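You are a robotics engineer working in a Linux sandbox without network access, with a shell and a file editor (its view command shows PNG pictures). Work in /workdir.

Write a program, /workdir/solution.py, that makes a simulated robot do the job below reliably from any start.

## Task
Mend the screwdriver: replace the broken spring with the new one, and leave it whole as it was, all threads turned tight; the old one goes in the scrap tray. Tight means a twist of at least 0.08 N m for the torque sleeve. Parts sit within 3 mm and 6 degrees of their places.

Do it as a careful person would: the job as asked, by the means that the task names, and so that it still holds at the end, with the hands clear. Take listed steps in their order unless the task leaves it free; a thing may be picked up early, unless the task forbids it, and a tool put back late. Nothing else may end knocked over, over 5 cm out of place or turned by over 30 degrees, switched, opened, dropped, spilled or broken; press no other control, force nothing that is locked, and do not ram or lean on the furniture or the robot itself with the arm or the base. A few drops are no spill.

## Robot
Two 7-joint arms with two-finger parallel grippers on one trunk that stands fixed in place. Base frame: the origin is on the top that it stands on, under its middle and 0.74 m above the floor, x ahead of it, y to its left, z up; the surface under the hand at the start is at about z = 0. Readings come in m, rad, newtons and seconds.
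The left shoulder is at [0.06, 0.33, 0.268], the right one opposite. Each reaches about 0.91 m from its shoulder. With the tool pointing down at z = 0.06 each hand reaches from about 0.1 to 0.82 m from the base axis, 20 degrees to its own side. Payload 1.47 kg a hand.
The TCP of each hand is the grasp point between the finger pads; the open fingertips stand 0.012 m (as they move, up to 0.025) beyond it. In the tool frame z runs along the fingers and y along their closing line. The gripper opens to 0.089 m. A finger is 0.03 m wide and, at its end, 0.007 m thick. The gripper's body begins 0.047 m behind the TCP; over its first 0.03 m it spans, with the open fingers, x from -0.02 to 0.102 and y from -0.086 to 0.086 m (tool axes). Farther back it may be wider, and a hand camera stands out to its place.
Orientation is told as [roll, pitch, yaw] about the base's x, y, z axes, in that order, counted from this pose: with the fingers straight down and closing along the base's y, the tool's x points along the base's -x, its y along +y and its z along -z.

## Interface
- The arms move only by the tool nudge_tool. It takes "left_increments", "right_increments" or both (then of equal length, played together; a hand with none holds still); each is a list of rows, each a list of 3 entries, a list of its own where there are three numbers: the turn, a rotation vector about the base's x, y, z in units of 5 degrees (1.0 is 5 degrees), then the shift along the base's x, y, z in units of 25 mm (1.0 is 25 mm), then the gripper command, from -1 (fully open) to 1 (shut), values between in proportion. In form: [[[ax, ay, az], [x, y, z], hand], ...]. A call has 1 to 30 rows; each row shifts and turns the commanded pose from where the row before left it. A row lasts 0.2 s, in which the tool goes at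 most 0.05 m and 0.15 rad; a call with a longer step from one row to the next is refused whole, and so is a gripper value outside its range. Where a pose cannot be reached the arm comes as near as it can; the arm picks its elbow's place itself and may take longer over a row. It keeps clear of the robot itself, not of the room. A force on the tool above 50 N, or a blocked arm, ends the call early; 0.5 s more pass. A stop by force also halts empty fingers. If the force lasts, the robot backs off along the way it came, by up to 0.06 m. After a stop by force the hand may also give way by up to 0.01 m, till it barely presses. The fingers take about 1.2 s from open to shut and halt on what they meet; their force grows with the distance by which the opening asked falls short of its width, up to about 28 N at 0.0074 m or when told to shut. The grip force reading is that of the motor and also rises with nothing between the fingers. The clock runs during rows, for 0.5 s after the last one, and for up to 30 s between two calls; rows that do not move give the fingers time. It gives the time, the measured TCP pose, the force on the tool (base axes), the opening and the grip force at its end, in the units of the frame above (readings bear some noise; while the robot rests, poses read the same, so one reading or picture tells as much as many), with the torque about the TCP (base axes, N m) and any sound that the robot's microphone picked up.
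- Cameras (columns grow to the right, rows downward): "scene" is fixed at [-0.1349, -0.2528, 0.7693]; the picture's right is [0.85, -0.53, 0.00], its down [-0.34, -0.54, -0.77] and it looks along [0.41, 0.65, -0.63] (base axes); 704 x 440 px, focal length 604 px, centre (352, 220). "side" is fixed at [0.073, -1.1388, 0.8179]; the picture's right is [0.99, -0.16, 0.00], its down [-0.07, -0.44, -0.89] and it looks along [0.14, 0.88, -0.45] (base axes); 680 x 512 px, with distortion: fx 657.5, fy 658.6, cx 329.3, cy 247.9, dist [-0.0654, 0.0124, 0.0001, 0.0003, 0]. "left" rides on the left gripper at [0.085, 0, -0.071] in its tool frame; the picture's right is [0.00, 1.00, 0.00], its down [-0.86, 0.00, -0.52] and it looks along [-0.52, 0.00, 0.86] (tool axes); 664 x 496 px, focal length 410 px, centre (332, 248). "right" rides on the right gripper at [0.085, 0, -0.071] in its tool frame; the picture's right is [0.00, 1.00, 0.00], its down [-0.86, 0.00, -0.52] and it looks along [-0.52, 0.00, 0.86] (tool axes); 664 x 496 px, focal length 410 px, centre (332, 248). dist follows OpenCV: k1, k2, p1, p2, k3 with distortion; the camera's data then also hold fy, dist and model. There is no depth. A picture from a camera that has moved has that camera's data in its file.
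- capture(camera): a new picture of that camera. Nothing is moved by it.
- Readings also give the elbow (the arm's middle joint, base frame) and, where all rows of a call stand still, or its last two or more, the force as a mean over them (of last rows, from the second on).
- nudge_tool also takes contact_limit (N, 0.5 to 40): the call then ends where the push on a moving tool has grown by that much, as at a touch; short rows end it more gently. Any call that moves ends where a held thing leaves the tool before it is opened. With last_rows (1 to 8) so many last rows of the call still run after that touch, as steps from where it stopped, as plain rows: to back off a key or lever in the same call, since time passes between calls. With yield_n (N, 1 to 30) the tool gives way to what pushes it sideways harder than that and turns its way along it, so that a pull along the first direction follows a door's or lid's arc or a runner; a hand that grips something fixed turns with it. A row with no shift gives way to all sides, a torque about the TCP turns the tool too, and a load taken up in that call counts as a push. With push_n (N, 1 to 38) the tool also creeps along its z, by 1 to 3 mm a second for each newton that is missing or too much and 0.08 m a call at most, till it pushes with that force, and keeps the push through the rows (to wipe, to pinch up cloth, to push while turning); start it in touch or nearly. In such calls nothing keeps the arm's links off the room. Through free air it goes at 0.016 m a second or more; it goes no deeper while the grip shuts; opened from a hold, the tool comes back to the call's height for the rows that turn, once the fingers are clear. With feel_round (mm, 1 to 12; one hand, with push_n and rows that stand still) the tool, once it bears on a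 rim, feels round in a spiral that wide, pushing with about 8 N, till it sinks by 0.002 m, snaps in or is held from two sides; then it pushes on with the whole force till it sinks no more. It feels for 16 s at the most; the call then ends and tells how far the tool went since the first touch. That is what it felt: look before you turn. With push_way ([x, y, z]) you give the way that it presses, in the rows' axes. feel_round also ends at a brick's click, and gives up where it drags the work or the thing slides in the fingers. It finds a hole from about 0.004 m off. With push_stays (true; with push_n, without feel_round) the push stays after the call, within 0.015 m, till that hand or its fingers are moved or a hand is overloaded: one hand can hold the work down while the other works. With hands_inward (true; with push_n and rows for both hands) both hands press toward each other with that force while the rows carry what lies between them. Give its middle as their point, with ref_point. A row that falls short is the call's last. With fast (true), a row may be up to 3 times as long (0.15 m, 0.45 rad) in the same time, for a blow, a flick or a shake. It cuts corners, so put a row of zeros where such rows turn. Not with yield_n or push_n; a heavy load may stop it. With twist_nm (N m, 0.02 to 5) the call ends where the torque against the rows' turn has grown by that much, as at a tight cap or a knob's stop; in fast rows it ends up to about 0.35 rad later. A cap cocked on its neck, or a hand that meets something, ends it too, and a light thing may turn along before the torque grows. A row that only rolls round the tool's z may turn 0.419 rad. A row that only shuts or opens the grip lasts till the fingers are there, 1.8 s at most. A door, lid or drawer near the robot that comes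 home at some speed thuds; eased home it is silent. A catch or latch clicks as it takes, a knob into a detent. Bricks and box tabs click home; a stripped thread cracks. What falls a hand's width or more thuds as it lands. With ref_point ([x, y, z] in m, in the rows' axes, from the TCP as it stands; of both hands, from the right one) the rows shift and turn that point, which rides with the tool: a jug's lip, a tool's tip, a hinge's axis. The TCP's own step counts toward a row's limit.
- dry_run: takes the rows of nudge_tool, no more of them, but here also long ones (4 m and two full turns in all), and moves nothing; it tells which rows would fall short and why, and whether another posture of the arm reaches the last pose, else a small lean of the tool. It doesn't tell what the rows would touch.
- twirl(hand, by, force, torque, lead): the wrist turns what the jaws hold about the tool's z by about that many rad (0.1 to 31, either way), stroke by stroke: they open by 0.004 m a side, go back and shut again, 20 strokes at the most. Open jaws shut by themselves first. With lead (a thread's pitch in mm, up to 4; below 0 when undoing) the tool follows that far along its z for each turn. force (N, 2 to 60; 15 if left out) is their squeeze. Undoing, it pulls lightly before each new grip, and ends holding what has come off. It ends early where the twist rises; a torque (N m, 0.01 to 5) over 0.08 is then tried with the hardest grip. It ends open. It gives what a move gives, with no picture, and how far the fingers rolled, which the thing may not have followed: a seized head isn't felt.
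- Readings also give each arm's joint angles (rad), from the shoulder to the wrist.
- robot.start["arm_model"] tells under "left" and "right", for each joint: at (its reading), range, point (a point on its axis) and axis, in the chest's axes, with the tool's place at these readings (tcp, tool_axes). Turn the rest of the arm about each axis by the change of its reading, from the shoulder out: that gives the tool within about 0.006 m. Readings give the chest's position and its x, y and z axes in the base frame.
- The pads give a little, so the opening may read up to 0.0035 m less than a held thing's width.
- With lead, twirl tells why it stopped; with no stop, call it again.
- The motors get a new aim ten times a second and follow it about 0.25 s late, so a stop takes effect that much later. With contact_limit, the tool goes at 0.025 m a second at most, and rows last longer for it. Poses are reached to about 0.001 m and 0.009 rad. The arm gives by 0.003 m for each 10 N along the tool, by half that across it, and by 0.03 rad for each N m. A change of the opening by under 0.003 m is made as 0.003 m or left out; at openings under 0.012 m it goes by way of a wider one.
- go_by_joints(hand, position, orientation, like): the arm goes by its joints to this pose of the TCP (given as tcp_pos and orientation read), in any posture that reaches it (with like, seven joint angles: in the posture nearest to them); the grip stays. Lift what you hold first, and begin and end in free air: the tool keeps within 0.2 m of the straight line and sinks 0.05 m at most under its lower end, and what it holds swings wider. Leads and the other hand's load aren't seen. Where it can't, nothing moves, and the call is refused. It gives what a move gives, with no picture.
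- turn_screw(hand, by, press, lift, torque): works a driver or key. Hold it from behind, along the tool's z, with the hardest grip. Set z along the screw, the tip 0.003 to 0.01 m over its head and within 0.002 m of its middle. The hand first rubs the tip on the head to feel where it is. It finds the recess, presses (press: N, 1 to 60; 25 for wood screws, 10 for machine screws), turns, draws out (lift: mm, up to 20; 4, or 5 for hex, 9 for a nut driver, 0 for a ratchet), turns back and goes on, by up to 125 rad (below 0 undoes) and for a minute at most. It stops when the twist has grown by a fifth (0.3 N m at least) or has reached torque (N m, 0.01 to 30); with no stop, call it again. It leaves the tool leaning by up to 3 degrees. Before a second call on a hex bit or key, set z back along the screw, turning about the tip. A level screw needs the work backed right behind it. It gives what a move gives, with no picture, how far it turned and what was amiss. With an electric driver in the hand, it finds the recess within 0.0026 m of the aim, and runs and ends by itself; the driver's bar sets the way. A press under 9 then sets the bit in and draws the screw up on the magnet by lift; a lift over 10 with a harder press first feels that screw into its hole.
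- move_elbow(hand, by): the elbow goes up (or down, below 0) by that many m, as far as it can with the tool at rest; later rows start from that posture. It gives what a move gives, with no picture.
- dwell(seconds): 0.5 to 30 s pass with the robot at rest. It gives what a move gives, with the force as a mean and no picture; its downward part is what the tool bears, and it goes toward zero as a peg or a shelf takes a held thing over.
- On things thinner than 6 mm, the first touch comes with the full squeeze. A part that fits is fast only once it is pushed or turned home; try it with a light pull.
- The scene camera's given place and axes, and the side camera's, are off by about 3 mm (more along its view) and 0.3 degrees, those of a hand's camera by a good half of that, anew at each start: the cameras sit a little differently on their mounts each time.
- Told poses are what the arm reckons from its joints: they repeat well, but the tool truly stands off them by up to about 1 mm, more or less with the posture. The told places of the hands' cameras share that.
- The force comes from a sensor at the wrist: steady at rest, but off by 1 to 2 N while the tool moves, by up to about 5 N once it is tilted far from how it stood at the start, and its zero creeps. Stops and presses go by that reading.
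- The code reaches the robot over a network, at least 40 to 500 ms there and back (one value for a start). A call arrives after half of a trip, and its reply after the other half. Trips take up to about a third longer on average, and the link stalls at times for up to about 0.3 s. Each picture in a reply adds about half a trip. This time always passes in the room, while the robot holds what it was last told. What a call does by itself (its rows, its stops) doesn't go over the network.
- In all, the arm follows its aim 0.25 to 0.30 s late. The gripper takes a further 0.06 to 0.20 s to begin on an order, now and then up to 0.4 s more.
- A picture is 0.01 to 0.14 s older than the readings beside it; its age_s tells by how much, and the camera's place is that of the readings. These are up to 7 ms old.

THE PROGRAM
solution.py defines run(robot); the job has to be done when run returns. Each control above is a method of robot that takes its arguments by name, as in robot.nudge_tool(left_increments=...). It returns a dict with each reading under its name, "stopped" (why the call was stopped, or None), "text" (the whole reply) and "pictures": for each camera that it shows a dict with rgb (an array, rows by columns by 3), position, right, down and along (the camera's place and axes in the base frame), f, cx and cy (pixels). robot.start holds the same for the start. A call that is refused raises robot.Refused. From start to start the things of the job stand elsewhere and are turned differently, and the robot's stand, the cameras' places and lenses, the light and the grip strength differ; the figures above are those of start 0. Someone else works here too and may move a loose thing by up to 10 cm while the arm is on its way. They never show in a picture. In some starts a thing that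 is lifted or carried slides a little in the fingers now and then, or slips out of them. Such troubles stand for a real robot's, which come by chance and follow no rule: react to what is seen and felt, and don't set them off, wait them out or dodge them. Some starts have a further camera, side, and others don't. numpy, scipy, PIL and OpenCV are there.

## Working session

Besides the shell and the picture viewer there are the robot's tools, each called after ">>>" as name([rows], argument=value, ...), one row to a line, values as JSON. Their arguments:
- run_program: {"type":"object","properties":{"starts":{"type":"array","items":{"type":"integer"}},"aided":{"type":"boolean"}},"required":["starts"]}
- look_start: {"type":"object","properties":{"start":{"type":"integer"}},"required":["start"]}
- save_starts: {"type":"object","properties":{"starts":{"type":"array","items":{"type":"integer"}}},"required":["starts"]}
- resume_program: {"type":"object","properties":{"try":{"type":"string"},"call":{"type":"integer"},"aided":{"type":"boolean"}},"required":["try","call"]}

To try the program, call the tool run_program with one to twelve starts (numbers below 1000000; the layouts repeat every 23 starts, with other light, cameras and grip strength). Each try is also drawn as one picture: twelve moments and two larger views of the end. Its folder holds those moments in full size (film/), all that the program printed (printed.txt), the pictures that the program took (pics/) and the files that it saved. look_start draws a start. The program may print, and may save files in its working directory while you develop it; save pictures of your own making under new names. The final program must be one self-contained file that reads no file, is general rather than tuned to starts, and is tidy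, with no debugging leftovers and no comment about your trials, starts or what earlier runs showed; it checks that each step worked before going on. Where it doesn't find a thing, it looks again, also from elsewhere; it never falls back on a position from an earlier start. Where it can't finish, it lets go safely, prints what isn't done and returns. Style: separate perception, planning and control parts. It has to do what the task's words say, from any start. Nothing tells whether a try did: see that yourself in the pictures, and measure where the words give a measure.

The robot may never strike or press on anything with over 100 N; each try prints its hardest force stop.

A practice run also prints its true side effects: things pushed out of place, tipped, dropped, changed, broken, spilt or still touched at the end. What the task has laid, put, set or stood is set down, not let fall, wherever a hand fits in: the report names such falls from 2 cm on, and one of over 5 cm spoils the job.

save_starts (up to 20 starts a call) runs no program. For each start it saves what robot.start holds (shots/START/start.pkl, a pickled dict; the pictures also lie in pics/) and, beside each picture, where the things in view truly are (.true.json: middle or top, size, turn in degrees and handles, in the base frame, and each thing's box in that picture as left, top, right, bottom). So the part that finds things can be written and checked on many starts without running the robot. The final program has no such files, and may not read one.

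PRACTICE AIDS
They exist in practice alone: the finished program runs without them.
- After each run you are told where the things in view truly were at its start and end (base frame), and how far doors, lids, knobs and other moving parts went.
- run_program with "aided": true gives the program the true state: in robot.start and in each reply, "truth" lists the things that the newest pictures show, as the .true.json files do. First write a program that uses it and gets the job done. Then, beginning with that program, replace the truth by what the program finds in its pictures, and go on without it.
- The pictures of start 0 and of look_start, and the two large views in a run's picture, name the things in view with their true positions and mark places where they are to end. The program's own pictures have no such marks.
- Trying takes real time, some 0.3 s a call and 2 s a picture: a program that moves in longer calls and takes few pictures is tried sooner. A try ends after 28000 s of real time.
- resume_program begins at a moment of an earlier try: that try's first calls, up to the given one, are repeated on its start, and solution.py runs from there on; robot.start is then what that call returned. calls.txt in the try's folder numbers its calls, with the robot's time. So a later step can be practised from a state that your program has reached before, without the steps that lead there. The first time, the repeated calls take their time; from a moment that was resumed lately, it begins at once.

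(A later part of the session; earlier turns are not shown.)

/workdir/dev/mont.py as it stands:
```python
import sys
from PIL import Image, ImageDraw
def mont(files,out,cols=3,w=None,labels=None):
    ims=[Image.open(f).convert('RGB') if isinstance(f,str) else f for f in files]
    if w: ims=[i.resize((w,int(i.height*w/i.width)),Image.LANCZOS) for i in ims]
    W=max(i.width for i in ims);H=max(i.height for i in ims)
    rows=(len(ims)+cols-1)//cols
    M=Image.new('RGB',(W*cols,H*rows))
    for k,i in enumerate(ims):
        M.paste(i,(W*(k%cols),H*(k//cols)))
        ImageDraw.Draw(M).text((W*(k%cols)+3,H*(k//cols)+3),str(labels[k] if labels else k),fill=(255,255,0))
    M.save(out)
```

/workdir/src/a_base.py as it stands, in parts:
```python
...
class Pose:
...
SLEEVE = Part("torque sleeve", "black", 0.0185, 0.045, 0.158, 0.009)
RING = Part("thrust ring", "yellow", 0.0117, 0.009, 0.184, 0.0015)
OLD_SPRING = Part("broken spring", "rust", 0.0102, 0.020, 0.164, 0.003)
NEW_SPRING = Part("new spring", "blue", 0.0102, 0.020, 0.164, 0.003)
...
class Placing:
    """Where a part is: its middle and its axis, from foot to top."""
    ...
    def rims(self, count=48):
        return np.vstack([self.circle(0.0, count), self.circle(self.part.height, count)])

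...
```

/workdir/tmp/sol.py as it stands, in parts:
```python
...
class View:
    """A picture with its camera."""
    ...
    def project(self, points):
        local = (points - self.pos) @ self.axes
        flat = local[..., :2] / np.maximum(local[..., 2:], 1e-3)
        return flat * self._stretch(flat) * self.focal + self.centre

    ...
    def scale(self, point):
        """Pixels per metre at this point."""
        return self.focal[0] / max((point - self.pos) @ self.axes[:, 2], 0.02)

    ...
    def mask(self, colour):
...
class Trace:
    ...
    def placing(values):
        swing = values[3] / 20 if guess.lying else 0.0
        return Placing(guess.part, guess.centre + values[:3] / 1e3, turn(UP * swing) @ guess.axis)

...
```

```bash
cd /workdir && wc -l src/* && cut -c1-190 runs/010_start4/log.txt | sed -n '1,215p' | grep -v 'l 6 ' | sed 's/ F \[/ F[/; s/, /,/g'
```

```text
  185 src/a_base.py
  374 src/b_perception.py
  452 src/c_planning.py
  149 src/d_control.py
  427 src/e_job.py
 1587 total
[  0    0.0] >> persist ['find the screwdriver']
[  0    0.0]    find_screwdriver -> (200.9,310.3,0.0)
[  2    7.3] r 30 (336.9,-173.1,419.7) s0.61 t0.00 F[0.1,0.0,0.0] Mz 0.0 g 0.0888 q [0.5,-0.5,0.0,1.9,0.0,1.7,-0.1]  
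[  3    8.9] r 4 (332.1,-181.1,419.9) s0.50 t0.00 F[-0.6,0.3,0.2] Mz 0.0 g 0.0888 q [0.4,-0.5,0.0,2.0,0.0,1.7,-0.0]  
[  3    8.9]    travel -> polar [0.31,0.5,0.42,0.0,0.0] cpu 1
[  5   16.1] l 30 (281.8,470.3,417.9) s0.57 t0.35 F[-0.7,0.1,0.7] Mz -0.02 g 0.0888 q [-0.6,-1.0,0.0,2.3,0.0,1.4,-0.0]  
[  6   17.5] l 3 (281.6,469.8,380.3) s0.56 t0.34 F[-0.6,-0.2,0.7] Mz -0.01 g 0.0888 q [-0.6,-1.0,0.0,2.5,0.0,1.4,-0.0]  
[  6   17.5]    travel -> polar [0.26,0.56,0.38,-0.0,0.35] cpu 1
[  7   17.5] capture left [('new sp',[0.272,0.147,0.01],0),('torque',[0.2,0.31,0.174],0)]
[  9   21.1] l 11 (307.4,243.0,379.5) s-0.34 t0.36 F[-0.7,0.5,0.8] Mz 0.0 g 0.0888 q [-0.1,-1.1,0.2,2.5,0.3,1.4,-0.3]  
[  9   21.1]    travel -> polar [0.26,-0.34,0.38,0.0,0.35] cpu 1
[ 10   21.1] capture left [('new sp',[0.272,0.147,0.01],0),('torque',[0.2,0.31,0.174],0)]
[ 12   24.6] l 10 (169.6,92.0,380.1) s-1.14 t0.35 F[-0.2,0.1,0.2] Mz 0.01 g 0.0888 q [0.3,-1.2,0.4,2.4,0.5,1.5,-0.6]  
[ 12   24.6]    travel -> polar [0.26,-1.14,0.38,0.0,0.35] cpu 2
[ 13   24.6] capture left [('new sp',[0.272,0.147,0.01],0),('torque',[0.2,0.31,0.174],0)]
[ 13   24.6]    find_screwdriver -> (201.2,310.3,0.0)
[ 13   24.6]    find_leaflet -> ('(395.0,325.0,0.0)',-4)
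[ 13   24.6]    find_tray -> ('(179.1,470.8,0.0)',90)
[ 13   24.6]    find_holder -> ('(201.2,310.3,0.0)',3)
[ 13   24.6] >> centre_on_sleeve []
[ 15   30.9] l 18 (201.6,310.3,272.0) s-0.14 t-0.01 F[-0.2,0.3,0.0] Mz 0.0 g 0.0567 q [-0.2,-1.3,0.1,2.7,0.1,1.7,-0.2]  
[ 15   30.9]    travel -> polar [0.14,-0.14,0.27,-0.0,0.0] cpu 3
[ 16   30.9] capture left [('new sp',[0.272,0.147,0.01],0),('torque',[0.2,0.31,0.174],0)]
[ 16   30.9]    confirm_part -> torque sleeve (199.0,311.5,174.5) ax[0.0,0.0,1.0] doubt 0.71 err (-1.0,1.5,0.5)
[ 17   32.2] l 1 (198.8,311.2,272.1) s-0.13 t0.01 F[-0.4,0.1,0.4] Mz 0.0 g 0.0567 q [-0.2,-1.3,0.1,2.7,0.1,1.7,-0.2]  
[ 18   36.4] l 17 (199.0,310.9,190.5) s-0.13 t-0.00 F[-0.1,0.4,0.3] Mz 0.0 g 0.0567 q [-0.1,-1.4,0.2,3.0,0.2,1.6,-0.2]  
[ 19   36.4] capture left [('new sp',[0.272,0.147,0.01],0),('torque',[0.2,0.31,0.174],0)]
[ 20   38.0] l 3 (199.0,311.2,191.0) s0.87 t-0.00 F[-0.6,0.1,0.9] Mz -0.01 g 0.0567 q [-0.4,-1.5,0.4,3.0,0.4,1.7,0.5]  
[ 21   38.0] capture left [('new sp',[0.272,0.147,0.01],0),('torque',[0.2,0.31,0.174],0)]
[ 22   40.2] l 5 (199.1,311.5,190.8) s-1.14 t0.00 F[-0.1,0.7,-0.3] Mz 0.0 g 0.0567 q [0.2,-1.4,-0.0,3.0,-0.0,1.5,-1.0]  
[ 23   40.2] capture left [('new sp',[0.272,0.147,0.01],0),('torque',[0.2,0.31,0.174],0)]
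[ 24   42.0] l 3 (198.9,310.8,190.2) s-0.13 t-0.00 F[-0.3,0.1,0.2] Mz 0.01 g 0.0567 q [-0.1,-1.4,0.2,3.0,0.2,1.6,-0.2]  
[ 24   42.0]    centre_on_band -> ('(198.7,310.3,0.0)','(-0.1,1.3,-1.2)')
[ 25   43.6] l 4 (198.4,310.9,272.6) s-0.15 t-0.00 F[-0.3,0.4,0.3] Mz 0.01 g 0.0567 q [-0.1,-1.3,0.1,2.7,0.1,1.7,-0.2]  
[ 25   43.6] >> spot_part ['new spring']
[ 26   43.6] capture scene [('new sp',[0.272,0.147,0.01],0),('torque',[0.2,0.31,0.174],0)]
[ 27   43.6] capture side [('new sp',[0.272,0.147,0.01],0),('torque',[0.2,0.31,0.174],0)]
[ 27   43.6]    likely_spots -> ['(272.0,148.0)','(32.0,598.0)','(125.0,610.0)','(-82.0,169.0)']
[ 27   43.6] >> inspect ['new spring']
[ 29   49.6] l 18 (281.9,139.5,100.7) s-0.71 t0.00 F[-0.1,0.1,0.2] Mz 0.0 g 0.0699 q [0.1,-0.5,0.7,2.8,0.5,0.8,-0.3]  
[ 29   49.6]    travel -> polar [0.29,-0.71,0.1,0.0,0.0] cpu 4
[ 30   49.6] capture left [('new sp',[0.272,0.147,0.01],0),('torque',[0.2,0.31,0.174],0)]
[ 30   49.6]    recognise_part -> new spring (270.4,147.9,7.9) ax[0.0,0.0,1.0] doubt 0.76 err (-1.6,0.9,-2.1)
[ 30   49.6] >> persist ['lay the new spring ready']
[ 30   49.6] >> persist ['unscrew the torque sleeve']
[ 30   49.6] >> unscrew []
[ 32   55.4] l 18 (199.1,310.1,272.5) s-0.14 t0.01 F[-0.2,0.0,0.7] Mz 0.0 g 0.0567 q [-0.1,-1.3,0.1,2.7,0.1,1.7,-0.2]  
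[ 32   55.4]    travel -> polar [0.14,-0.14,0.27,0.0,0.0] cpu 5
[ 33   59.5] l 17 (199.4,310.1,191.2) s-0.14 t-0.00 F[-0.3,-0.1,0.7] Mz 0.01 g 0.0567 q [-0.1,-1.4,0.2,3.0,0.2,1.6,-0.2]  
[ 34   61.4] l 4 (199.0,309.6,190.7) s-1.15 t0.00 F[-0.1,-0.4,0.5] Mz 0.01 g 0.0459 q [0.2,-1.4,-0.0,3.0,-0.0,1.5,-1.0]  
[ 36   66.3] l 7 (199.5,310.1,190.9) s-1.14 t0.00 F[-0.3,0.1,0.4] Mz 0.0 g 0.0459 q [0.2,-1.4,-0.0,3.0,-0.0,1.5,-1.0]  
[ 39   72.0] l 1 (198.3,310.6,190.6) s-1.14 t-0.00 F[-0.1,0.0,0.2] Mz 0.0 g 0.0459 q [0.2,-1.4,-0.0,3.0,-0.0,1.6,-0.9]  
[ 41   77.2] l 7 (198.4,310.9,190.7) s-1.15 t-0.00 F[-0.2,0.1,-0.1] Mz -0.01 g 0.0459 q [0.2,-1.4,-0.0,3.0,-0.0,1.6,-1.0]  
[ 49   96.2] l 7 (198.9,311.2,190.6) s-1.14 t0.00 F[-0.1,-0.1,0.0] Mz 0.01 g 0.0459 q [0.2,-1.4,-0.0,3.0,-0.0,1.6,-1.0]  
[ 50   97.1] l 1 (198.2,309.9,191.5) s-1.14 t-0.01 F[-0.1,0.1,0.2] Mz 0.01 g 0.0459 q [0.2,-1.4,-0.0,3.0,-0.0,1.6,-0.9]  
[ 53  102.7] l 1 (198.5,310.9,190.5) s-1.13 t-0.00 F[-0.1,0.0,0.3] Mz 0.01 g 0.0459 q [0.2,-1.4,-0.0,3.0,-0.0,1.6,-0.9]  
[ 55  107.8] l 7 (198.8,310.9,190.7) s-1.14 t0.00 F[-0.5,0.2,-0.4] Mz 0.0 g 0.0459 q [0.2,-1.4,-0.0,3.0,-0.0,1.5,-1.0]  
[ 58  113.5] l 1 (198.8,310.0,190.9) s-1.14 t-0.00 F[-0.3,0.2,0.1] Mz -0.01 g 0.0456 q [0.2,-1.4,-0.0,3.0,-0.0,1.5,-0.9]  
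[ 60  118.8] l 7 (198.8,309.7,191.3) s-1.15 t-0.01 F[-0.6,-0.8,0.4] Mz 0.0 g 0.0459 q [0.2,-1.4,-0.0,3.0,-0.0,1.5,-1.0]  
[ 64  127.6] l 3 (199.2,309.4,191.3) s0.86 t-0.01 F[-0.01,0.11,-0.06] Mz 0.0 g 0.0359 q [-0.4,-1.5,0.4,3.0,0.4,1.7,0.5]  
[ 65  128.7] l 2 (199.0,309.9,192.3) s0.86 t-0.01 F[-0.1,0.1,-0.3] Mz 0.0 g 0.0359 q [-0.4,-1.5,0.4,3.0,0.4,1.7,0.5]  
[ 66  130.1] l 3 (199.0,309.8,192.3) s0.86 t-0.01 F[-0.17,0.15,-0.2] Mz 0.0 g 0.0359 q [-0.4,-1.5,0.4,3.0,0.4,1.7,0.5]  
[ 66  130.1]    comes_loose -> True
[ 67  131.0] l 1 (198.5,310.1,192.4) s0.85 t-0.01 F[0.7,-0.9,0.0] Mz 0.0 g 0.0359 q [-0.4,-1.5,0.4,3.0,0.4,1.7,0.5]  
[ 68  132.9] l 4 (198.4,310.7,191.7) s-0.15 t-0.01 F[-0.2,0.1,-0.4] Mz 0.0 g 0.0459 q [-0.1,-1.4,0.2,3.0,0.2,1.6,-0.2]  
[ 69  134.5] l 4 (198.4,310.2,272.6) s-0.13 t-0.00 F[-0.2,0.2,0.3] Mz 0.0 g 0.0459 q [-0.1,-1.3,0.1,2.7,0.1,1.7,-0.2]  
[ 69  134.5] >> persist ['take off the torque sleeve']
[ 69  134.5] >> take_off ['torque sleeve']
[ 71  136.6] l 1 (198.4,310.1,272.2) s-0.14 t0.01 F[-0.3,-0.4,0.2] Mz 0.0 g 0.0567 q [-0.1,-1.3,0.1,2.7,0.1,1.7,-0.2]  
[ 71  136.6]    travel -> polar [0.14,-0.14,0.27,0.0,0.0] cpu 6
[ 72  136.6] capture left [('new sp',[0.272,0.147,0.01],0),('torque',[0.2,0.31,0.18],0)]
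[ 72  136.6]    confirm_part -> torque sleeve (197.9,310.4,180.5) ax[0.0,0.0,1.0] doubt 0.75 err (-2.1,0.4,0.5)
[ 72  136.6] >> fetch ['torque sleeve']
[ 74  138.6] l 1 (199.4,309.9,271.3) s-0.14 t-0.00 F[-0.6,0.3,0.5] Mz 0.01 g 0.0567 q [-0.1,-1.3,0.1,2.7,0.1,1.7,-0.2]  
[ 74  138.6]    travel -> polar [0.14,-0.14,0.27,0.0,0.0] cpu 7
[ 75  142.0] l 13 (198.1,309.8,211.6) s-0.14 t-0.00 F[0.1,-0.1,0.0] Mz 0.0 g 0.0567 q [-0.1,-1.4,0.2,2.9,0.2,1.6,-0.2]  
[ 76  143.7] l 5 (198.6,310.5,191.4) s-0.13 t-0.00 F[-0.4,0.0,0.3] Mz 0.01 g 0.0567 q [-0.1,-1.4,0.2,3.0,0.2,1.6,-0.2]  
[ 77  145.4] l 2 (198.6,310.5,191.6) s-0.13 t0.00 F[-0.46,0.08,0.49] Mz 0.0 g 0.0359 q [-0.1,-1.4,0.2,3.0,0.2,1.6,-0.2]  
[ 78  145.4] capture left [('new sp',[0.272,0.147,0.01],0),('torque',[0.2,0.31,0.18],0)]
[ 78  145.4]    confirm_part -> torque sleeve (198.6,310.5,180.5) ax[0.0,0.0,1.0] doubt 0.58 err (-1.4,0.5,0.5)
[ 78  145.4]    grip -> torque sleeve (-0.0,0.1,11.1) ax[0.0,0.0,-1.0]
[ 79  149.9] l 17 (198.3,310.9,271.0) s-0.14 t0.00 F[-0.1,0.0,-0.2] Mz -0.01 g 0.0359 q [-0.1,-1.3,0.1,2.7,0.1,1.7,-0.2]  
[ 79  149.9] >> set_down ['left']
[ 81  156.2] l 22 (128.3,103.4,93.5) s-1.28 t0.01 F[-0.5,-0.2,-0.1] Mz 0.0 g 0.0359 q [0.5,-0.9,0.9,3.0,0.9,1.0,-0.6]  
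[ 81  156.2]    travel -> polar [0.24,-1.28,0.03,-0.0,0.0] cpu 8
[ 82  159.3] l 10 (128.5,102.8,45.1) s-1.28 t0.00 F[-0.6,0.0,0.0] Mz 0.0 g 0.0359 q [0.7,-0.5,0.7,3.0,0.6,0.6,-0.4]  
[ 83  161.6] l 9 (128.1,103.1,33.9) s-1.28 t0.00 F[0.3,-0.3,0.7] Mz 0.0 g 0.0359 q [0.7,-0.4,0.7,3.0,0.6,0.5,-0.4] STOP  row 8 (left hand): the force on the tool changed by as much 
[ 83  161.6]    feel_down -> (0.3)
[ 84  163.1] l 2 (128.1,103.1,33.9) s-1.28 t0.00 F[-0.09,-0.34,0.38] Mz 0.0 g 0.0459 q [0.7,-0.4,0.7,3.0,0.6,0.5,-0.4]  
[ 85  164.5] l 3 (127.8,103.6,93.9) s-1.27 t0.00 F[-0.6,-0.2,0.1] Mz 0.0 g 0.0459 q [0.8,-0.7,0.6,3.0,0.5,0.9,-0.4]  
[ 86  166.0] l 2 (127.8,103.6,93.8) s-1.27 t-0.00 F[-0.67,-0.13,0.19] Mz 0.0 g 0.0567 q [0.8,-0.7,0.6,3.0,0.5,0.9,-0.4]  
[ 87  166.0] capture left [('new sp',[0.272,0.147,0.01],0),('torque',[0.128,0.102,0.023],0)]
[ 87  166.0]    recognise_part -> torque sleeve (127.3,103.2,22.5) ax[0.0,0.0,1.0] doubt 0.58 err (-0.7,1.2,-0.5)
[ 87  166.0] >> persist ['take off the thrust ring']
[ 87  166.0] >> take_off ['thrust ring']
[ 89  172.4] l 22 (198.2,309.5,271.5) s-0.14 t0.00 F[-0.3,-0.1,-0.3] Mz 0.0 g 0.0429 q [0.1,-1.3,0.0,2.7,0.0,1.7,-0.0]  
[ 89  172.4]    travel -> polar [0.14,-0.14,0.27,0.0,0.0] cpu 8
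[ 90  172.4] capture left [('new sp',[0.272,0.147,0.01],0),('thrust',[0.2,0.31,0.189],0),('torque',[0.128,0.102,0.023],0),('broken',[0.2,0.31,0.174],0)]
[ 90  172.4]    confirm_part -> thrust ring (199.1,310.6,188.4) ax[0.0,0.0,1.0] doubt 0.40 err (-0.9,0.6,-0.6)
[ 90  172.4] >> fetch ['thrust ring']
[ 92  174.4] l 1 (198.8,310.3,272.6) s-0.14 t-0.01 F[-0.3,0.2,0.0] Mz 0.0 g 0.0429 q [0.1,-1.3,0.0,2.7,0.0,1.7,-0.0]  
[ 92  174.4]    travel -> polar [0.14,-0.14,0.27,0.0,0.0] cpu 9
[ 93  177.0] l 9 (198.8,310.4,230.1) s-0.14 t0.00 F[-0.3,-0.1,0.5] Mz 0.01 g 0.0429 q [0.1,-1.3,0.0,2.9,0.0,1.6,-0.0]  
[ 94  178.5] l 4 (198.7,310.4,210.4) s-0.14 t0.00 F[-0.3,0.1,0.2] Mz 0.0 g 0.0429 q [0.1,-1.4,0.0,2.9,0.0,1.6,0.0]  
[ 95  180.2] l 2 (198.7,310.4,210.4) s-0.14 t0.00 F[-0.23,0.15,0.47] Mz 0.0 g 0.0235 q [0.1,-1.4,0.0,2.9,0.0,1.6,0.0]  
[ 96  180.2] capture left [('new sp',[0.272,0.147,0.01],0),('thrust',[0.2,0.31,0.189],0),('torque',[0.128,0.102,0.023],0),('broken',[0.2,0.31,0.174],0)]
[ 96  180.2]    confirm_part -> thrust ring (199.8,310.1,188.3) ax[0.0,0.0,1.0] doubt 0.54 err (-0.2,0.1,-0.7)
[ 96  180.2]    grip -> thrust ring (1.1,0.2,22.1) ax[0.0,0.0,-1.0]
[ 97  183.9] l 13 (198.8,310.3,271.5) s-0.15 t0.00 F[-0.2,0.5,-0.3] Mz 0.0 g 0.0235 q [0.1,-1.3,0.0,2.7,0.0,1.7,-0.0]  
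[ 97  183.9] >> set_down ['left']
[ 99  191.4] l 28 (157.8,14.5,86.6) s-1.27 t0.00 F[-0.4,0.3,-0.1] Mz 0.01 g 0.0235 q [0.6,-0.3,0.7,2.7,0.3,0.6,-0.2]  
[ 99  191.4]    travel -> polar [0.33,-1.27,0.03,-0.0,0.0] cpu 10
[100  194.1] l 10 (158.0,13.7,37.4) s-1.27 t-0.00 F[-0.1,0.1,0.1] Mz 0.01 g 0.0235 q [0.6,-0.0,0.7,2.7,0.1,0.4,-0.1]  
[101  196.3] l 8 (157.9,14.6,26.2) s-1.27 t-0.00 F[-0.4,0.2,-0.6] Mz 0.01 g 0.0235 q [0.5,0.0,0.7,2.7,-0.0,0.4,0.0] STOP  row 7 (left hand): the force on the tool changed by as much
[101  196.3]    feel_down -> (-0.4)
[102  197.8] l 2 (157.8,14.6,26.2) s-1.27 t0.00 F[-0.29,0.04,-0.18] Mz 0.0 g 0.0327 q [0.6,0.0,0.7,2.8,-0.0,0.4,0.0]  
[103  199.2] l 3 (157.6,14.6,86.5) s-1.27 t0.00 F[-0.4,0.5,-0.2] Mz -0.01 g 0.0327 q [0.6,-0.3,0.7,2.7,0.3,0.6,-0.2]  
[104  200.5] l 2 (157.6,14.1,86.8) s-1.27 t0.00 F[-0.32,0.34,0.16] Mz 0.0 g 0.0435 q [0.6,-0.3,0.7,2.7,0.3,0.6,-0.2]  
[105  200.5] capture left [('new sp',[0.272,0.147,0.01],0),('thrust',[0.159,0.014,0.005],0),('torque',[0.128,0.102,0.023],0)]
[105  200.5]    recognise_part -> thrust ring (157.4,14.6,3.7) ax[0.0,0.0,1.0] doubt 0.38 err (-1.6,0.6,-1.3)
[105  200.5] >> persist ['put the broken spring in the scrap tray']
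[105  200.5] >> scrap ['broken spring']
[107  208.2] l 28 (198.8,310.7,271.9) s-0.14 t0.00 F[-0.3,-0.2,0.3] Mz 0.0 g 0.0408 q [0.1,-1.3,-0.0,2.7,-0.0,1.7,0.0]  
[107  208.2]    travel -> polar [0.14,-0.14,0.27,0.0,0.0] cpu 11
[108  208.2] capture left [('new sp',[0.272,0.147,0.01],0),('torque',[0.128,0.102,0.023],0),('broken',[0.2,0.31,0.174],0)]
[108  208.2]    confirm_part -> broken spring None doubt 0.98
[108  208.2] >> overview []
[110  213.1] l 15 (280.8,468.0,379.3) s0.56 t0.35 F[-0.7,-0.1,0.3] Mz -0.02 g 0.0888 q [-0.2,-1.1,-0.2,2.5,-0.2,1.4,0.3]  
[110  213.1]    travel -> polar [0.26,0.56,0.38,0.0,0.35] cpu 12
[111  213.1] capture left [('new sp',[0.272,0.147,0.01],0),('torque',[0.128,0.102,0.023],0),('broken',[0.2,0.31,0.174],0)]
[113  217.1] l 11 (305.1,242.5,380.0) s-0.35 t0.35 F[-0.5,0.2,-0.1] Mz 0.01 g 0.0888 q [0.3,-1.0,0.0,2.5,0.0,1.4,-0.0]  
[113  217.1]    travel -> polar [0.26,-0.34,0.38,0.0,0.35] cpu 12
[114  217.1] capture left [('new sp',[0.272,0.147,0.01],0),('thrust',[0.159,0.014,0.005],0),('torque',[0.128,0.102,0.023],0),('broken',[0.2,0.31,0.174],0)]
[116  220.9] l 10 (168.0,94.1,380.6) s-1.13 t0.35 F[-0.7,0.3,0.3] Mz 0.04 g 0.0888 q [0.7,-1.1,0.2,2.5,0.3,1.4,-0.3]  
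[116  220.9]    travel -> polar [0.26,-1.14,0.38,0.0,0.35] cpu 13
[117  220.9] capture left [('new sp',[0.272,0.147,0.01],0),('thrust',[0.159,0.014,0.005],0),('torque',[0.128,0.102,0.023],0),('broken',[0.2,0.31,0.174],0)]
[117  220.9]    find_leaflet -> ('(392.0,310.0,0.0)',-4)
[117  220.9]    find_tray -> ('(178.9,470.3,0.0)',90)
[117  220.9] >> spot_part ['broken spring']
[118  220.9] capture scene [('new sp',[0.272,0.147,0.01],0),('thrust',[0.159,0.014,0.005],0),('torque',[0.128,0.102,0.023],0),('broken',[0.2,0.31,0.174],0)]
[119  220.9] capture side [('new sp',[0.272,0.147,0.01],0),('thrust',[0.159,0.014,0.005],0),('torque',[0.128,0.102,0.023],0),('broken',[0.2,0.31,0.174],0)]
[119  220.9]    likely_spots -> ['(338.0,502.0)','(134.0,220.0)','(125.0,355.0)','(203.0,445.0)']
[119  220.9] >> inspect ['broken spring']
[121  230.6] l 30 (349.1,508.3,320.9) s0.56 t-0.00 F[-1.0,0.0,-0.3] Mz 0.01 g 0.0699 q [-0.1,-0.5,-0.3,2.2,-0.2,1.4,0.2]  
[122  233.1] l 9 (349.9,508.6,101.2) s0.56 t-0.00 F[-0.9,-0.1,0.1] Mz 0.01 g 0.0699 q [-0.1,-0.2,-0.5,2.7,-0.2,0.7,0.1]  
[122  233.1]    travel -> polar [0.34,0.55,0.1,0.0,0.0] cpu 15
[123  233.1] capture left [('new sp',[0.272,0.147,0.01],0),('thrust',[0.159,0.014,0.005],0),('torque',[0.128,0.102,0.023],0),('broken',[0.2,0.31,0.174],0)]
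[123  233.1]    recognise_part -> broken spring None doubt 0.98
[125  237.6] l 13 (349.7,495.8,101.2) s-0.49 t0.00 F[-1.1,0.0,-0.5] Mz 0.0 g 0.0699 q [0.0,-0.3,-0.6,2.7,-0.2,0.7,-0.8]  
[125  237.6]    travel -> polar [0.33,0.52,0.1,-1.01,0.0] cpu 15
[126  237.6] capture left [('new sp',[0.272,0.147,0.01],0),('thrust',[0.159,0.014,0.005],0),('torque',[0.128,0.102,0.023],0),('broken',[0.2,0.31,0.174],0)]
[126  237.6]    recognise_part -> broken spring None doubt 0.98
[126  237.6] >> inspect ['broken spring']
[128  244.3] l 24 (154.6,189.5,95.4) s-0.98 t-0.26 F[-0.7,-0.3,0.1] Mz -0.03 g 0.0699 q [0.8,-0.7,0.2,3.0,0.1,1.1,-0.1]  
[128  244.3]    travel -> polar [0.17,-0.98,0.09,-0.0,-0.26] cpu 16
[129  244.3] capture left [('new sp',[0.272,0.147,0.01],0),('thrust',[0.159,0.014,0.005],0),('torque',[0.128,0.102,0.023],0),('broken',[0.2,0.31,0.174],0)]
[129  244.3]    recognise_part -> broken spring None doubt 0.98
[131  248.9] l 13 (117.7,186.7,95.2) s-2.02 t-0.27 F[-0.8,-0.3,0.1] Mz -0.02 g 0.0699 q [1.2,-0.9,0.2,3.1,0.0,1.1,-0.7]  
[131  248.9]    travel -> polar [0.15,-1.19,0.09,-0.84,-0.26] cpu 17
[132  248.9] capture left [('new sp',[0.272,0.147,0.01],0),('thrust',[0.159,0.014,0.005],0),('torque',[0.128,0.102,0.023],0),('broken',[0.2,0.31,0.174],0)]
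[132  248.9]    recognise_part -> broken spring None doubt 0.98
[132  248.9] >> inspect ['broken spring']
[134  257.3] l 30 (285.1,414.7,142.5) s0.42 t0.00 F[-0.9,0.0,0.3] Mz 0.01 g 0.0699 q [-0.2,-0.8,-0.2,2.9,-0.2,1.0,0.2]  
[135  260.6] l 13 (180.0,423.2,142.9) s0.89 t-0.26 F[-0.8,0.2,0.1] Mz 0.03 g 0.0699 q [-0.4,-0.9,-0.3,3.0,-0.2,1.4,0.4]  
[135  260.6]    travel -> polar [0.15,0.66,0.14,0.23,-0.26] cpu 18
[136  260.6] capture left [('new sp',[0.272,0.147,0.01],0),('thrust',[0.159,0.014,0.005],0),('torque',[0.128,0.102,0.023],0),('broken',[0.2,0.31,0.174],0)]
[136  260.6]    recognise_part -> broken spring None doubt 0.98
[137  260.6] DRY left hand would fall short: row 23 (row 23: the arm would meet the robot's body; short by 0.005 m and 0.017 rad; no clear posture reaches the last pose from here; it does wi
[138  260.6] DRY left hand would fall short: row 25 (row 25: the arm would meet the robot's body; short by 0.004 m and 0.017 rad; no clear posture reaches the last pose from here; it does wi
[139  260.6] DRY left hand would fall short: row 20,21,22 (row 20: the arm would meet the robot's body; short by 0.005 m and 0.07 rad; no clear posture reaches the last pose from here; it 
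[141  270.8] l 30 (212.4,515.8,152.2) s-1.56 t-0.00 F[-0.7,0.3,0.1] Mz 0.0 g 0.0699 q [-0.0,-1.1,-0.8,2.8,-0.7,1.3,-1.8]  
[142  274.6] l 15 (135.9,426.3,152.4) s-1.73 t0.78 F[-0.3,0.6,0.2] Mz 0.05 g 0.0699 q [0.0,-1.1,-1.2,2.7,-0.4,1.7,-2.2]  
[142  274.6]    travel -> polar [0.12,0.9,0.15,-2.63,0.79] cpu 20
[143  274.6] capture left [('new sp',[0.272,0.147,0.01],0),('thrust',[0.159,0.014,0.005],0),('torque',[0.128,0.102,0.023],0),('broken',[0.2,0.31,0.174],0)]
[143  274.6]    recognise_part -> broken spring None doubt 0.98
[143  274.6] >> inspect ['broken spring']
[145  282.7] l 30 (240.6,487.3,152.4) s0.22 t-0.01 F[-1.0,-0.4,0.2] Mz 0.0 g 0.0699 q [-0.3,-0.8,-0.4,2.9,-0.4,1.1,-0.2]  
[146  285.6] l 11 (214.0,453.1,105.1) s0.67 t0.00 F[-0.9,-0.3,0.1] Mz 0.0 g 0.0699 q [-0.4,-1.0,-0.3,3.1,-0.3,1.0,0.2]  
[146  285.6]    travel -> polar [0.2,0.68,0.11,0.0,0.0] cpu 21
[147  285.6] capture left [('new sp',[0.272,0.147,0.01],0),('thrust',[0.159,0.014,0.005],0),('torque',[0.128,0.102,0.023],0),('broken',[0.2,0.31,0.174],0)]
[147  285.6]    recognise_part -> broken spring None doubt 0.98
[149  290.1] l 13 (214.8,439.8,105.6) s-0.37 t-0.00 F[-1.1,-0.2,0.4] Mz 0.01 g 0.0699 q [-0.2,-1.1,-0.5,3.1,-0.5,1.1,-0.6]  
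[149  290.1]    travel -> polar [0.19,0.62,0.11,-0.99,0.0] cpu 22
[150  290.1] capture left [('new sp',[0.272,0.147,0.01],0),('thrust',[0.159,0.014,0.005],0),('torque',[0.128,0.102,0.023],0),('broken',[0.2,0.31,0.174],0)]
[150  290.1]    recognise_part -> broken spring None doubt 0.98
[150  290.1] >> overview []
[152  296.8] l 24 (365.8,521.3,380.4) s0.56 t0.35 F[-1.2,-0.2,0.4] Mz -0.03 g 0.0888 q [-0.3,-0.7,-0.2,2.3,-0.1,1.2,0.1]  
[152  296.8]    travel -> polar [0.36,0.56,0.38,0.0,0.35] cpu 22
[153  296.8] capture left [('new sp',[0.272,0.147,0.01],0),('thrust',[0.159,0.014,0.005],0),('torque',[0.128,0.102,0.023],0),('broken',[0.2,0.31,0.174],0)]
[155  301.6] l 15 (398.6,209.0,379.9) s-0.34 t0.35 F[-0.8,-0.3,0.5] Mz 0.04 g 0.0888 q [0.2,-0.7,0.1,2.3,0.1,1.2,-0.1]  
[155  301.6]    travel -> polar [0.36,-0.34,0.38,0.0,0.35] cpu 23
[156  301.6] capture left [('new sp',[0.272,0.147,0.01],0),('thrust',[0.159,0.014,0.005],0),('torque',[0.128,0.102,0.023],0),('broken',[0.2,0.31,0.174],0)]
[158  305.9] l 13 (210.3,3.2,379.9) s-1.14 t0.36 F[-0.6,-0.2,0.1] Mz 0.03 g 0.0888 q [0.6,-0.7,0.4,2.3,0.3,1.2,-0.3]  
[158  305.9]    travel -> polar [0.36,-1.14,0.38,0.0,0.35] cpu 23
[159  305.9] capture left [('new sp',[0.272,0.147,0.01],0),('thrust',[0.159,0.014,0.005],0),('torque',[0.128,0.102,0.023],0),('broken',[0.2,0.31,0.174],0)]
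```

```bash
cd /workdir && cat > dev/lg <<'E'
#!/bin/bash
# lg RUNDIR from to [width]: compact log between call numbers
awk -v a=$2 -v b=$3 '{n=substr($0,2,3)+0} n>=a&&n<=b' /workdir/runs/$1*/log.txt | sed -E "s/, /,/g; s/ ax\[0.0,0.0,1.0\]//; s/ cpu [0-9]+//; s/'//g; s/  +/ /g; s/ row [0-9]+ \((left|right) hand\): the force on the tool changed.*/ touch/; s/0\.([0-9])/.\1/g" | cut -c1-${4:-170}
E
chmod +x dev/lg; grep -n 'MISHAP' runs/010_start0/log.txt | cut -c1-150; dev/lg 010_start0 27 36; dev/lg 010_start0 37 109 | grep -E 'part ->|>>|MISH|DRY|\] r |feel' | cut -c1-260 | head -50
```

```text
55:[ 36   55.2] !! MISHAP in pick_up the new spring is not where it was
105:[ 74   79.6] !! MISHAP in travel the left hand finds no clear way
131:[ 95  154.0] !! MISHAP in pick_up the right arm was held up on its way
[ 27 4.7] capture side [(new sp,[.177,.221,.01],0),(torque,[.2,.31,.174],0)]
[ 27 4.7] likely_spots -> [(179.0,22.0)]
[ 27 4.7] >> inspect [new spring]
[ 29 46.2] l 16 (206.1,195.3,94.6) s-.74 t-.26 F [.5,.6,.0] Mz .04 g .07 q [.2,-.6,.7,2.9,.4,1.1,-.3] 
[ 29 46.2] travel -> polar [.2,-.75,.09,-.0,-.26]
[ 30 46.2] capture left [(new sp,[.161,.23,.01],0),(torque,[.2,.31,.174],0)]
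[ 30 46.2] recognise_part -> new spring (167.0,228.4,7.7) ax[.73,-.68,.0] doubt .88 err (6.0,-1.6,-2.3)
[ 32 5.4] l 13 (171.0,184.0,95.1) s-1.80 t-.26 F [.5,.2,.0] Mz .03 g .07 q [.6,-.8,.6,3.0,.3,1.1,-1.0] 
[ 32 5.4] travel -> polar [.18,-.92,.09,-.87,-.26]
[ 33 5.4] capture left [(new sp,[.112,.254,.01],0),(torque,[.2,.31,.174],0)]
[ 33 5.4] recognise_part -> new spring (167.0,228.4,7.7) ax[.73,-.68,.0] doubt .88 err (55.0,-25.6,-2.3)
[ 33 5.4] >> persist [lay the new spring ready]
[ 33 5.4] >> rearrange []
[ 33 5.4] >> pick_up [left]
[ 35 55.2] l 14 (187.9,208.8,85.0) s-.75 t-.27 F [.8,.5,-.3] Mz .05 g .04 q [.2,-.7,.6,3.0,.4,1.1,-.3] 
[ 35 55.2] travel -> polar [.16,-.76,.03,.01,-.26]
[ 36 55.2] capture left [(new sp,[.112,.254,.01],0),(torque,[.2,.31,.174],0)]
[ 36 55.2] confirm_part -> new spring None doubt .88
[ 36 55.2] !! MISHAP in pick_up the new spring is not where it was
[ 36 55.2] >> tidy_hands []
[ 39 6.3] confirm_part -> new spring None doubt .88
[ 39 6.3] >> overview []
[ 48 72.2] >> spot_part [new spring]
[ 50 72.2] >> inspect [new spring]
[ 53 79.6] recognise_part -> new spring (111.9,256.2,7.3) doubt .79 err (-.1,2.2,-2.7)
[ 53 79.6] >> rearrange []
[ 53 79.6] >> pick_up [left]
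[ 54 79.6] DRY left hand would fall short: row 23 (row 23: the arm would meet the robots body; short by .042 m and .017 rad; no clear posture reaches the last pose from h
[ 55 79.6] DRY left hand would fall short: row 24 (row 24: the arm would meet the robots body; short by .041 m and .017 rad; no clear posture reaches the last pose from h
[ 56 79.6] DRY left hand would fall short: row 23 (row 23: the arm would meet the robots body; short by .027 m and .017 rad; no clear posture reaches the last pose from h
[ 57 79.6] DRY left hand would fall short: row 21 (row 21: the arm would meet the robots body; short by .031 m and .017 rad; no clear posture reaches the last pose from h
[ 58 79.6] DRY left hand would fall short: row 23 (row 23: the arm would meet the robots body; short by .029 m and .017 rad; no clear posture reaches the last pose from h
[ 59 79.6] DRY left hand would fall short: row 22 (row 22: the arm would meet the robots body; short by .032 m and .017 rad; no clear posture reaches the last pose from h
[ 60 79.6] DRY left hand would fall short: row 24 (row 24: the arm would meet the robots body; short by .024 m and .0 rad; no clear posture reaches the last pose from her
[ 61 79.6] DRY left hand would fall short: row 22 (row 22: the arm would meet the robots body; short by .025 m and .0 rad; no clear posture reaches the last pose from her
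[ 62 79.6] DRY left hand would fall short: row 24 (row 24: the arm would meet the robots body; short by .025 m and .0 rad; no clear posture reaches the last pose from her
[ 63 79.6] DRY left hand would fall short: row 21 (row 21: the arm would meet the robots body; short by .031 m and .017 rad; no clear posture reaches the last pose from h
[ 64 79.6] DRY left hand would fall short: row 23 (row 23: the arm would meet the robots body; short by .029 m and .017 rad; no clear posture reaches the last pose from h
[ 65 79.6] DRY left hand would fall short: row 22 (row 22: the arm would meet the robots body; short by .032 m and .017 rad; no clear posture reaches the last pose from h
[ 66 79.6] DRY left hand would fall short: row 23 (row 23: the arm would meet the robots body; short by .042 m and .017 rad; no clear posture reaches the last pose from h
[ 67 79.6] DRY left hand would fall short: row 24 (row 24: the arm would meet the robots body; short by .041 m and .017 rad; no clear posture reaches the last pose from h
[ 68 79.6] DRY left hand would fall short: row 23 (row 23: the arm would meet the robots body; short by .027 m and .017 rad; no clear posture reaches the last pose from h
[ 69 79.6] DRY left hand would fall short: row 24 (row 24: the arm would meet the robots body; short by .025 m and .0 rad; no clear posture reaches the last pose from her
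[ 70 79.6] DRY left hand would fall short: row 22 (row 22: the arm would meet the robots body; short by .025 m and .0 rad; no clear posture reaches the last pose from her
[ 71 79.6] DRY left hand would fall short: row 24 (row 24: the arm would meet the robots body; short by .025 m and .0 rad; no clear posture reaches the last pose from her
[ 72 79.6] DRY left hand would fall short: row 20 (row 20: the arm would meet the robots body; short by .052 m and .017 rad; no clear posture reaches the last pose from h
[ 73 79.6] DRY left hand would fall short: row 22 (row 22: the arm would meet the robots body; short by .051 m and .017 rad; no clear posture reaches the last pose from h
[ 74 79.6] DRY left hand would fall short: row 20 (row 20: the arm would meet the robots body; short by .054 m and .017 rad; no clear posture reaches the last pose from h
[ 74 79.6] !! MISHAP in travel the left hand finds no clear way
[ 74 79.6] >> pick_up [right]
[ 78 127.3] DRY right hand would fall short: row 17,18,19,20,21,22,23 (row 17: the arm would meet the other arm; short by .017 m and .087 rad; no clear posture reaches th
[ 79 127.3] DRY right hand would fall short: row 15,16,17,18,19,20,21,22 (row 15: the arm would meet the other arm; short by .021 m and .122 rad; no clear posture reaches
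[ 80 127.3] DRY right hand would fall short: row 13,14,15,16 (row 13: the arm would meet the other arm; short by .021 m and .035 rad; no clear posture reaches the last po
[ 81 127.3] DRY right hand would fall short: row 20,21,22,23 (row 20: the arm would meet the other arm; short by .032 m and .157 rad; another posture of the arm reaches t
[ 82 127.3] DRY right hand would fall short: row 15,16,17,18,19,20,21,22 (row 15: the arm would meet the other arm; short by .017 m and .087 rad; another posture of the a
[ 83 127.3] DRY right hand would fall short: row 21,22,23,24 (row 21: the arm would meet the other arm; short by .018 m and .087 rad; another posture of the arm reaches t
[ 84 127.3] DRY right hand would fall short: row 20,21,22,23 (row 20: the arm would meet the other arm; short by .032 m and .157 rad; another posture of the arm reaches t
[ 85 127.3] DRY right hand would fall short: row 15,16,17,18,19,20,21,22 (row 15: the arm would meet the other arm; short by .017 m and .087 rad; another posture of the a
[ 86 127.3] DRY right hand would fall short: row 21,22,23,24 (row 21: the arm would meet the other arm; short by .018 m and .087 rad; another posture of the arm reaches t
[ 88 142.5] r 30 (102.5,-51.7,373.7) s2.27 t.10 F [.1,.4,.1] Mz -.02 g .0405 q [1.1,-.7,.2,2.2,.2,1.6,-1.1] 
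[ 89 146.5] r 16 (144.0,218.2,71.8) s2.26 t.79 F [.1,.3,.3] Mz .02 g .0405 q [1.2,.4,.1,2.1,1.4,.6,-2.2] 
[ 90 146.5] confirm_part -> new spring (11.0,253.6,7.2) doubt .41 err (-2.0,-.4,-2.8)
[ 91 149.2] r 9 (122.9,236.2,42.7) s2.27 t.79 F [.0,.3,.2] Mz .01 g .0405 q [1.2,.5,.1,2.1,1.5,.6,-2.3] 
[ 92 15.9] r 5 (114.3,248.4,28.6) s2.27 t.79 F [-.1,.3,.2] Mz .01 g .0405 q [1.2,.6,.2,2.0,1.5,.5,-2.3] 
[ 93 152.6] r 2 (114.8,248.8,28.6) s2.26 t.78 F [-.06,.4,.23] Mz .0 g .0209 q [1.2,.6,.2,2.0,1.5,.5,-2.3] 
[ 94 152.6] confirm_part -> new spring (109.4,253.4,7.2) doubt .29 err (-1.6,.4,-2.8)
[ 95 154.0] r 4 (114.2,247.9,31.5) s2.28 t.79 F [-.1,.3,.0] Mz .0 g .0209 q [1.2,.6,.2,2.0,1.5,.5,-2.3] 
[ 95 154.0] !! MISHAP in pick_up the right arm was held up on its way
[ 95 154.0] >> persist [stand clear]
[ 95 154.0] >> tidy_hands []
```

```bash
cd /workdir && sed -i 's/s\/0\\.(\[0-9\])/s\/\\b0\\.([0-9])/' dev/lg && dev/lg 010_start0 95 109 330 | grep -v capture | head -24 | cut -c1-330; cat >> dev/ld.py <<'E'
PARTS={p.name:p for p in(SLEEVE,RING,OLD_SPRING,NEW_SPRING)}
def lv(run,n):
    d=glob.glob(f'/workdir/runs/{run}')[0]
    p,tool,me,T=pickle.load(open(f'{d}/v/{n:03d}.pkl','rb'));p=dict(p,rgb=cv2.imdecode(p['rgb'],-1))
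    v=View(p,tool and Pose(*tool),me);v.T=T;v.raw=p['rgb'];v.n=n;return v
def crop(v,c,half=.025,out=240,mask=None,placing=None):
    u=v.project(np.array(c,float));k=out/2/(half*v.scale(np.array(c,float)))
    M=np.array([[k,0,out/2-k*u[0]],[0,k,out/2-k*u[1]]]);im=cv2.warpAffine(v.raw,M,(out,out),flags=cv2.INTER_CUBIC)
    if mask is not None:
        m=cv2.warpAffine(mask.astype(np.uint8),M,(out,out),flags=cv2.INTER_NEAREST);cv2.drawContours(im,cv2.findContours(m,cv2.RETR_LIST,1)[0],-1,(255,255,255),1)
    if placing is not None: cv2.polylines(im,[cv2.convexHull(np.rint((v.project(placing.rims())-u)*k+out/2).astype(np.int32))],True,(0,255,0),1)
    return Image.fromarray(im)
E
cd dev; python3 - <<'E'
from ld import *
ims=[];lab=[]
for run,ns,p in(('010_start4',[7,30,105],NEW_SPRING),('010_start0',[53,90,94],NEW_SPRING),('010_start4',[90,108,111],OLD_SPRING),('010_start4',[90,96,105,117],RING),('010_start4',[87,117],SLEEVE)):
    for n in ns:
        v=lv(run,n);c=np.array(v.T[p.name]['centre']);ims.append(crop(v,c,.035 if p is SLEEVE else .02,280,v.mask('orange' if p is SLEEVE else p.colour),Placing(p,c)));lab.append(n)
mont(ims,'../tmp/a.png',5,labels=lab)
E
```

```text
[ 95 154.0] r 4 (114.2,247.9,31.5) s2.28 t0.79 F [-.1,.3,.0] Mz .0 g .0209 q [1.2,.6,.2,2.0,1.5,.5,-2.3] 
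[ 95 154.0] !! MISHAP in pick_up the right arm was held up on its way
[ 95 154.0] >> persist [stand clear]
[ 95 154.0] >> tidy_hands []
[ 96 158.1] r 13 (141.2,215.0,74.4) s2.27 t0.78 F [.0,.4,.1] Mz .02 g .0209 q [.5,.5,.9,2.2,1.0,.3,-2.0] 
[ 96 158.1] >> set_down [right]
[ 98 161.5] r 7 (136.4,70.0,74.5) s2.53 t0.78 F [.0,.5,.1] Mz .02 g .0209 q [.1,.2,1.0,2.5,1.0,.7,-2.4] 
[ 98 161.5] travel -> polar [.43,1.47,.03,1.06,.78]
[ 99 164.3] r 11 (101.6,94.4,42.5) s2.53 t0.78 F [.1,.5,.0] Mz .05 g .0209 q [.2,.4,1.0,2.5,1.1,.5,-2.4] 
[100 166.7] r 8 (101.5,93.7,28.7) s2.53 t0.78 F [.2,.5,.6] Mz .02 g .0209 q [.3,.5,.9,2.5,1.1,.5,-2.4] STOP touch
[100 166.7] feel_down -> (-2.8)
[101 168.2] r 2 (101.5,93.8,28.7) s2.54 t0.78 F [.0,.56,.23] Mz .03 g .0297 q [.3,.5,.9,2.5,1.1,.5,-2.4] 
[102 169.4] r 3 (136.0,69.4,73.7) s2.53 t0.78 F [-.2,.5,.1] Mz .02 g .0297 q [.1,.2,1.0,2.5,1.1,.7,-2.4] 
[103 170.9] r 2 (136.0,69.6,73.6) s2.53 t0.78 F [-.15,.51,.03] Mz .01 g .0407 q [.1,.2,1.0,2.5,1.1,.7,-2.4] 
[104 170.9] recognise_part -> new spring (95.7,96.2,8.9) doubt .49 err (-1.3,-.8,-1.1)
[106 178.7] r 30 (281.9,-56.4,420.5) s1.39 t0.34 F [.1,.4,.4] Mz .0 g .0889 q [-.3,-.8,.6,2.1,.7,1.6,-1.1] 
[107 181.7] r 12 (332.1,-181.3,420.3) s0.50 t-.01 F [.1,.3,.1] Mz -.01 g .0889 q [-.6,-.8,.6,1.9,.4,1.8,-.5] 
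[107 181.7] travel -> polar [.31,.5,.42,.0,.0]
[109 183.2] l 1 (50.0,689.9,379.4) s1.60 t0.00 F [.6,-.1,.0] Mz .01 g .0889 q [-.7,-.5,-.6,2.0,-.3,1.6,.3] 
[109 183.2] travel -> polar [.36,1.6,.38,-.0,.0]
```

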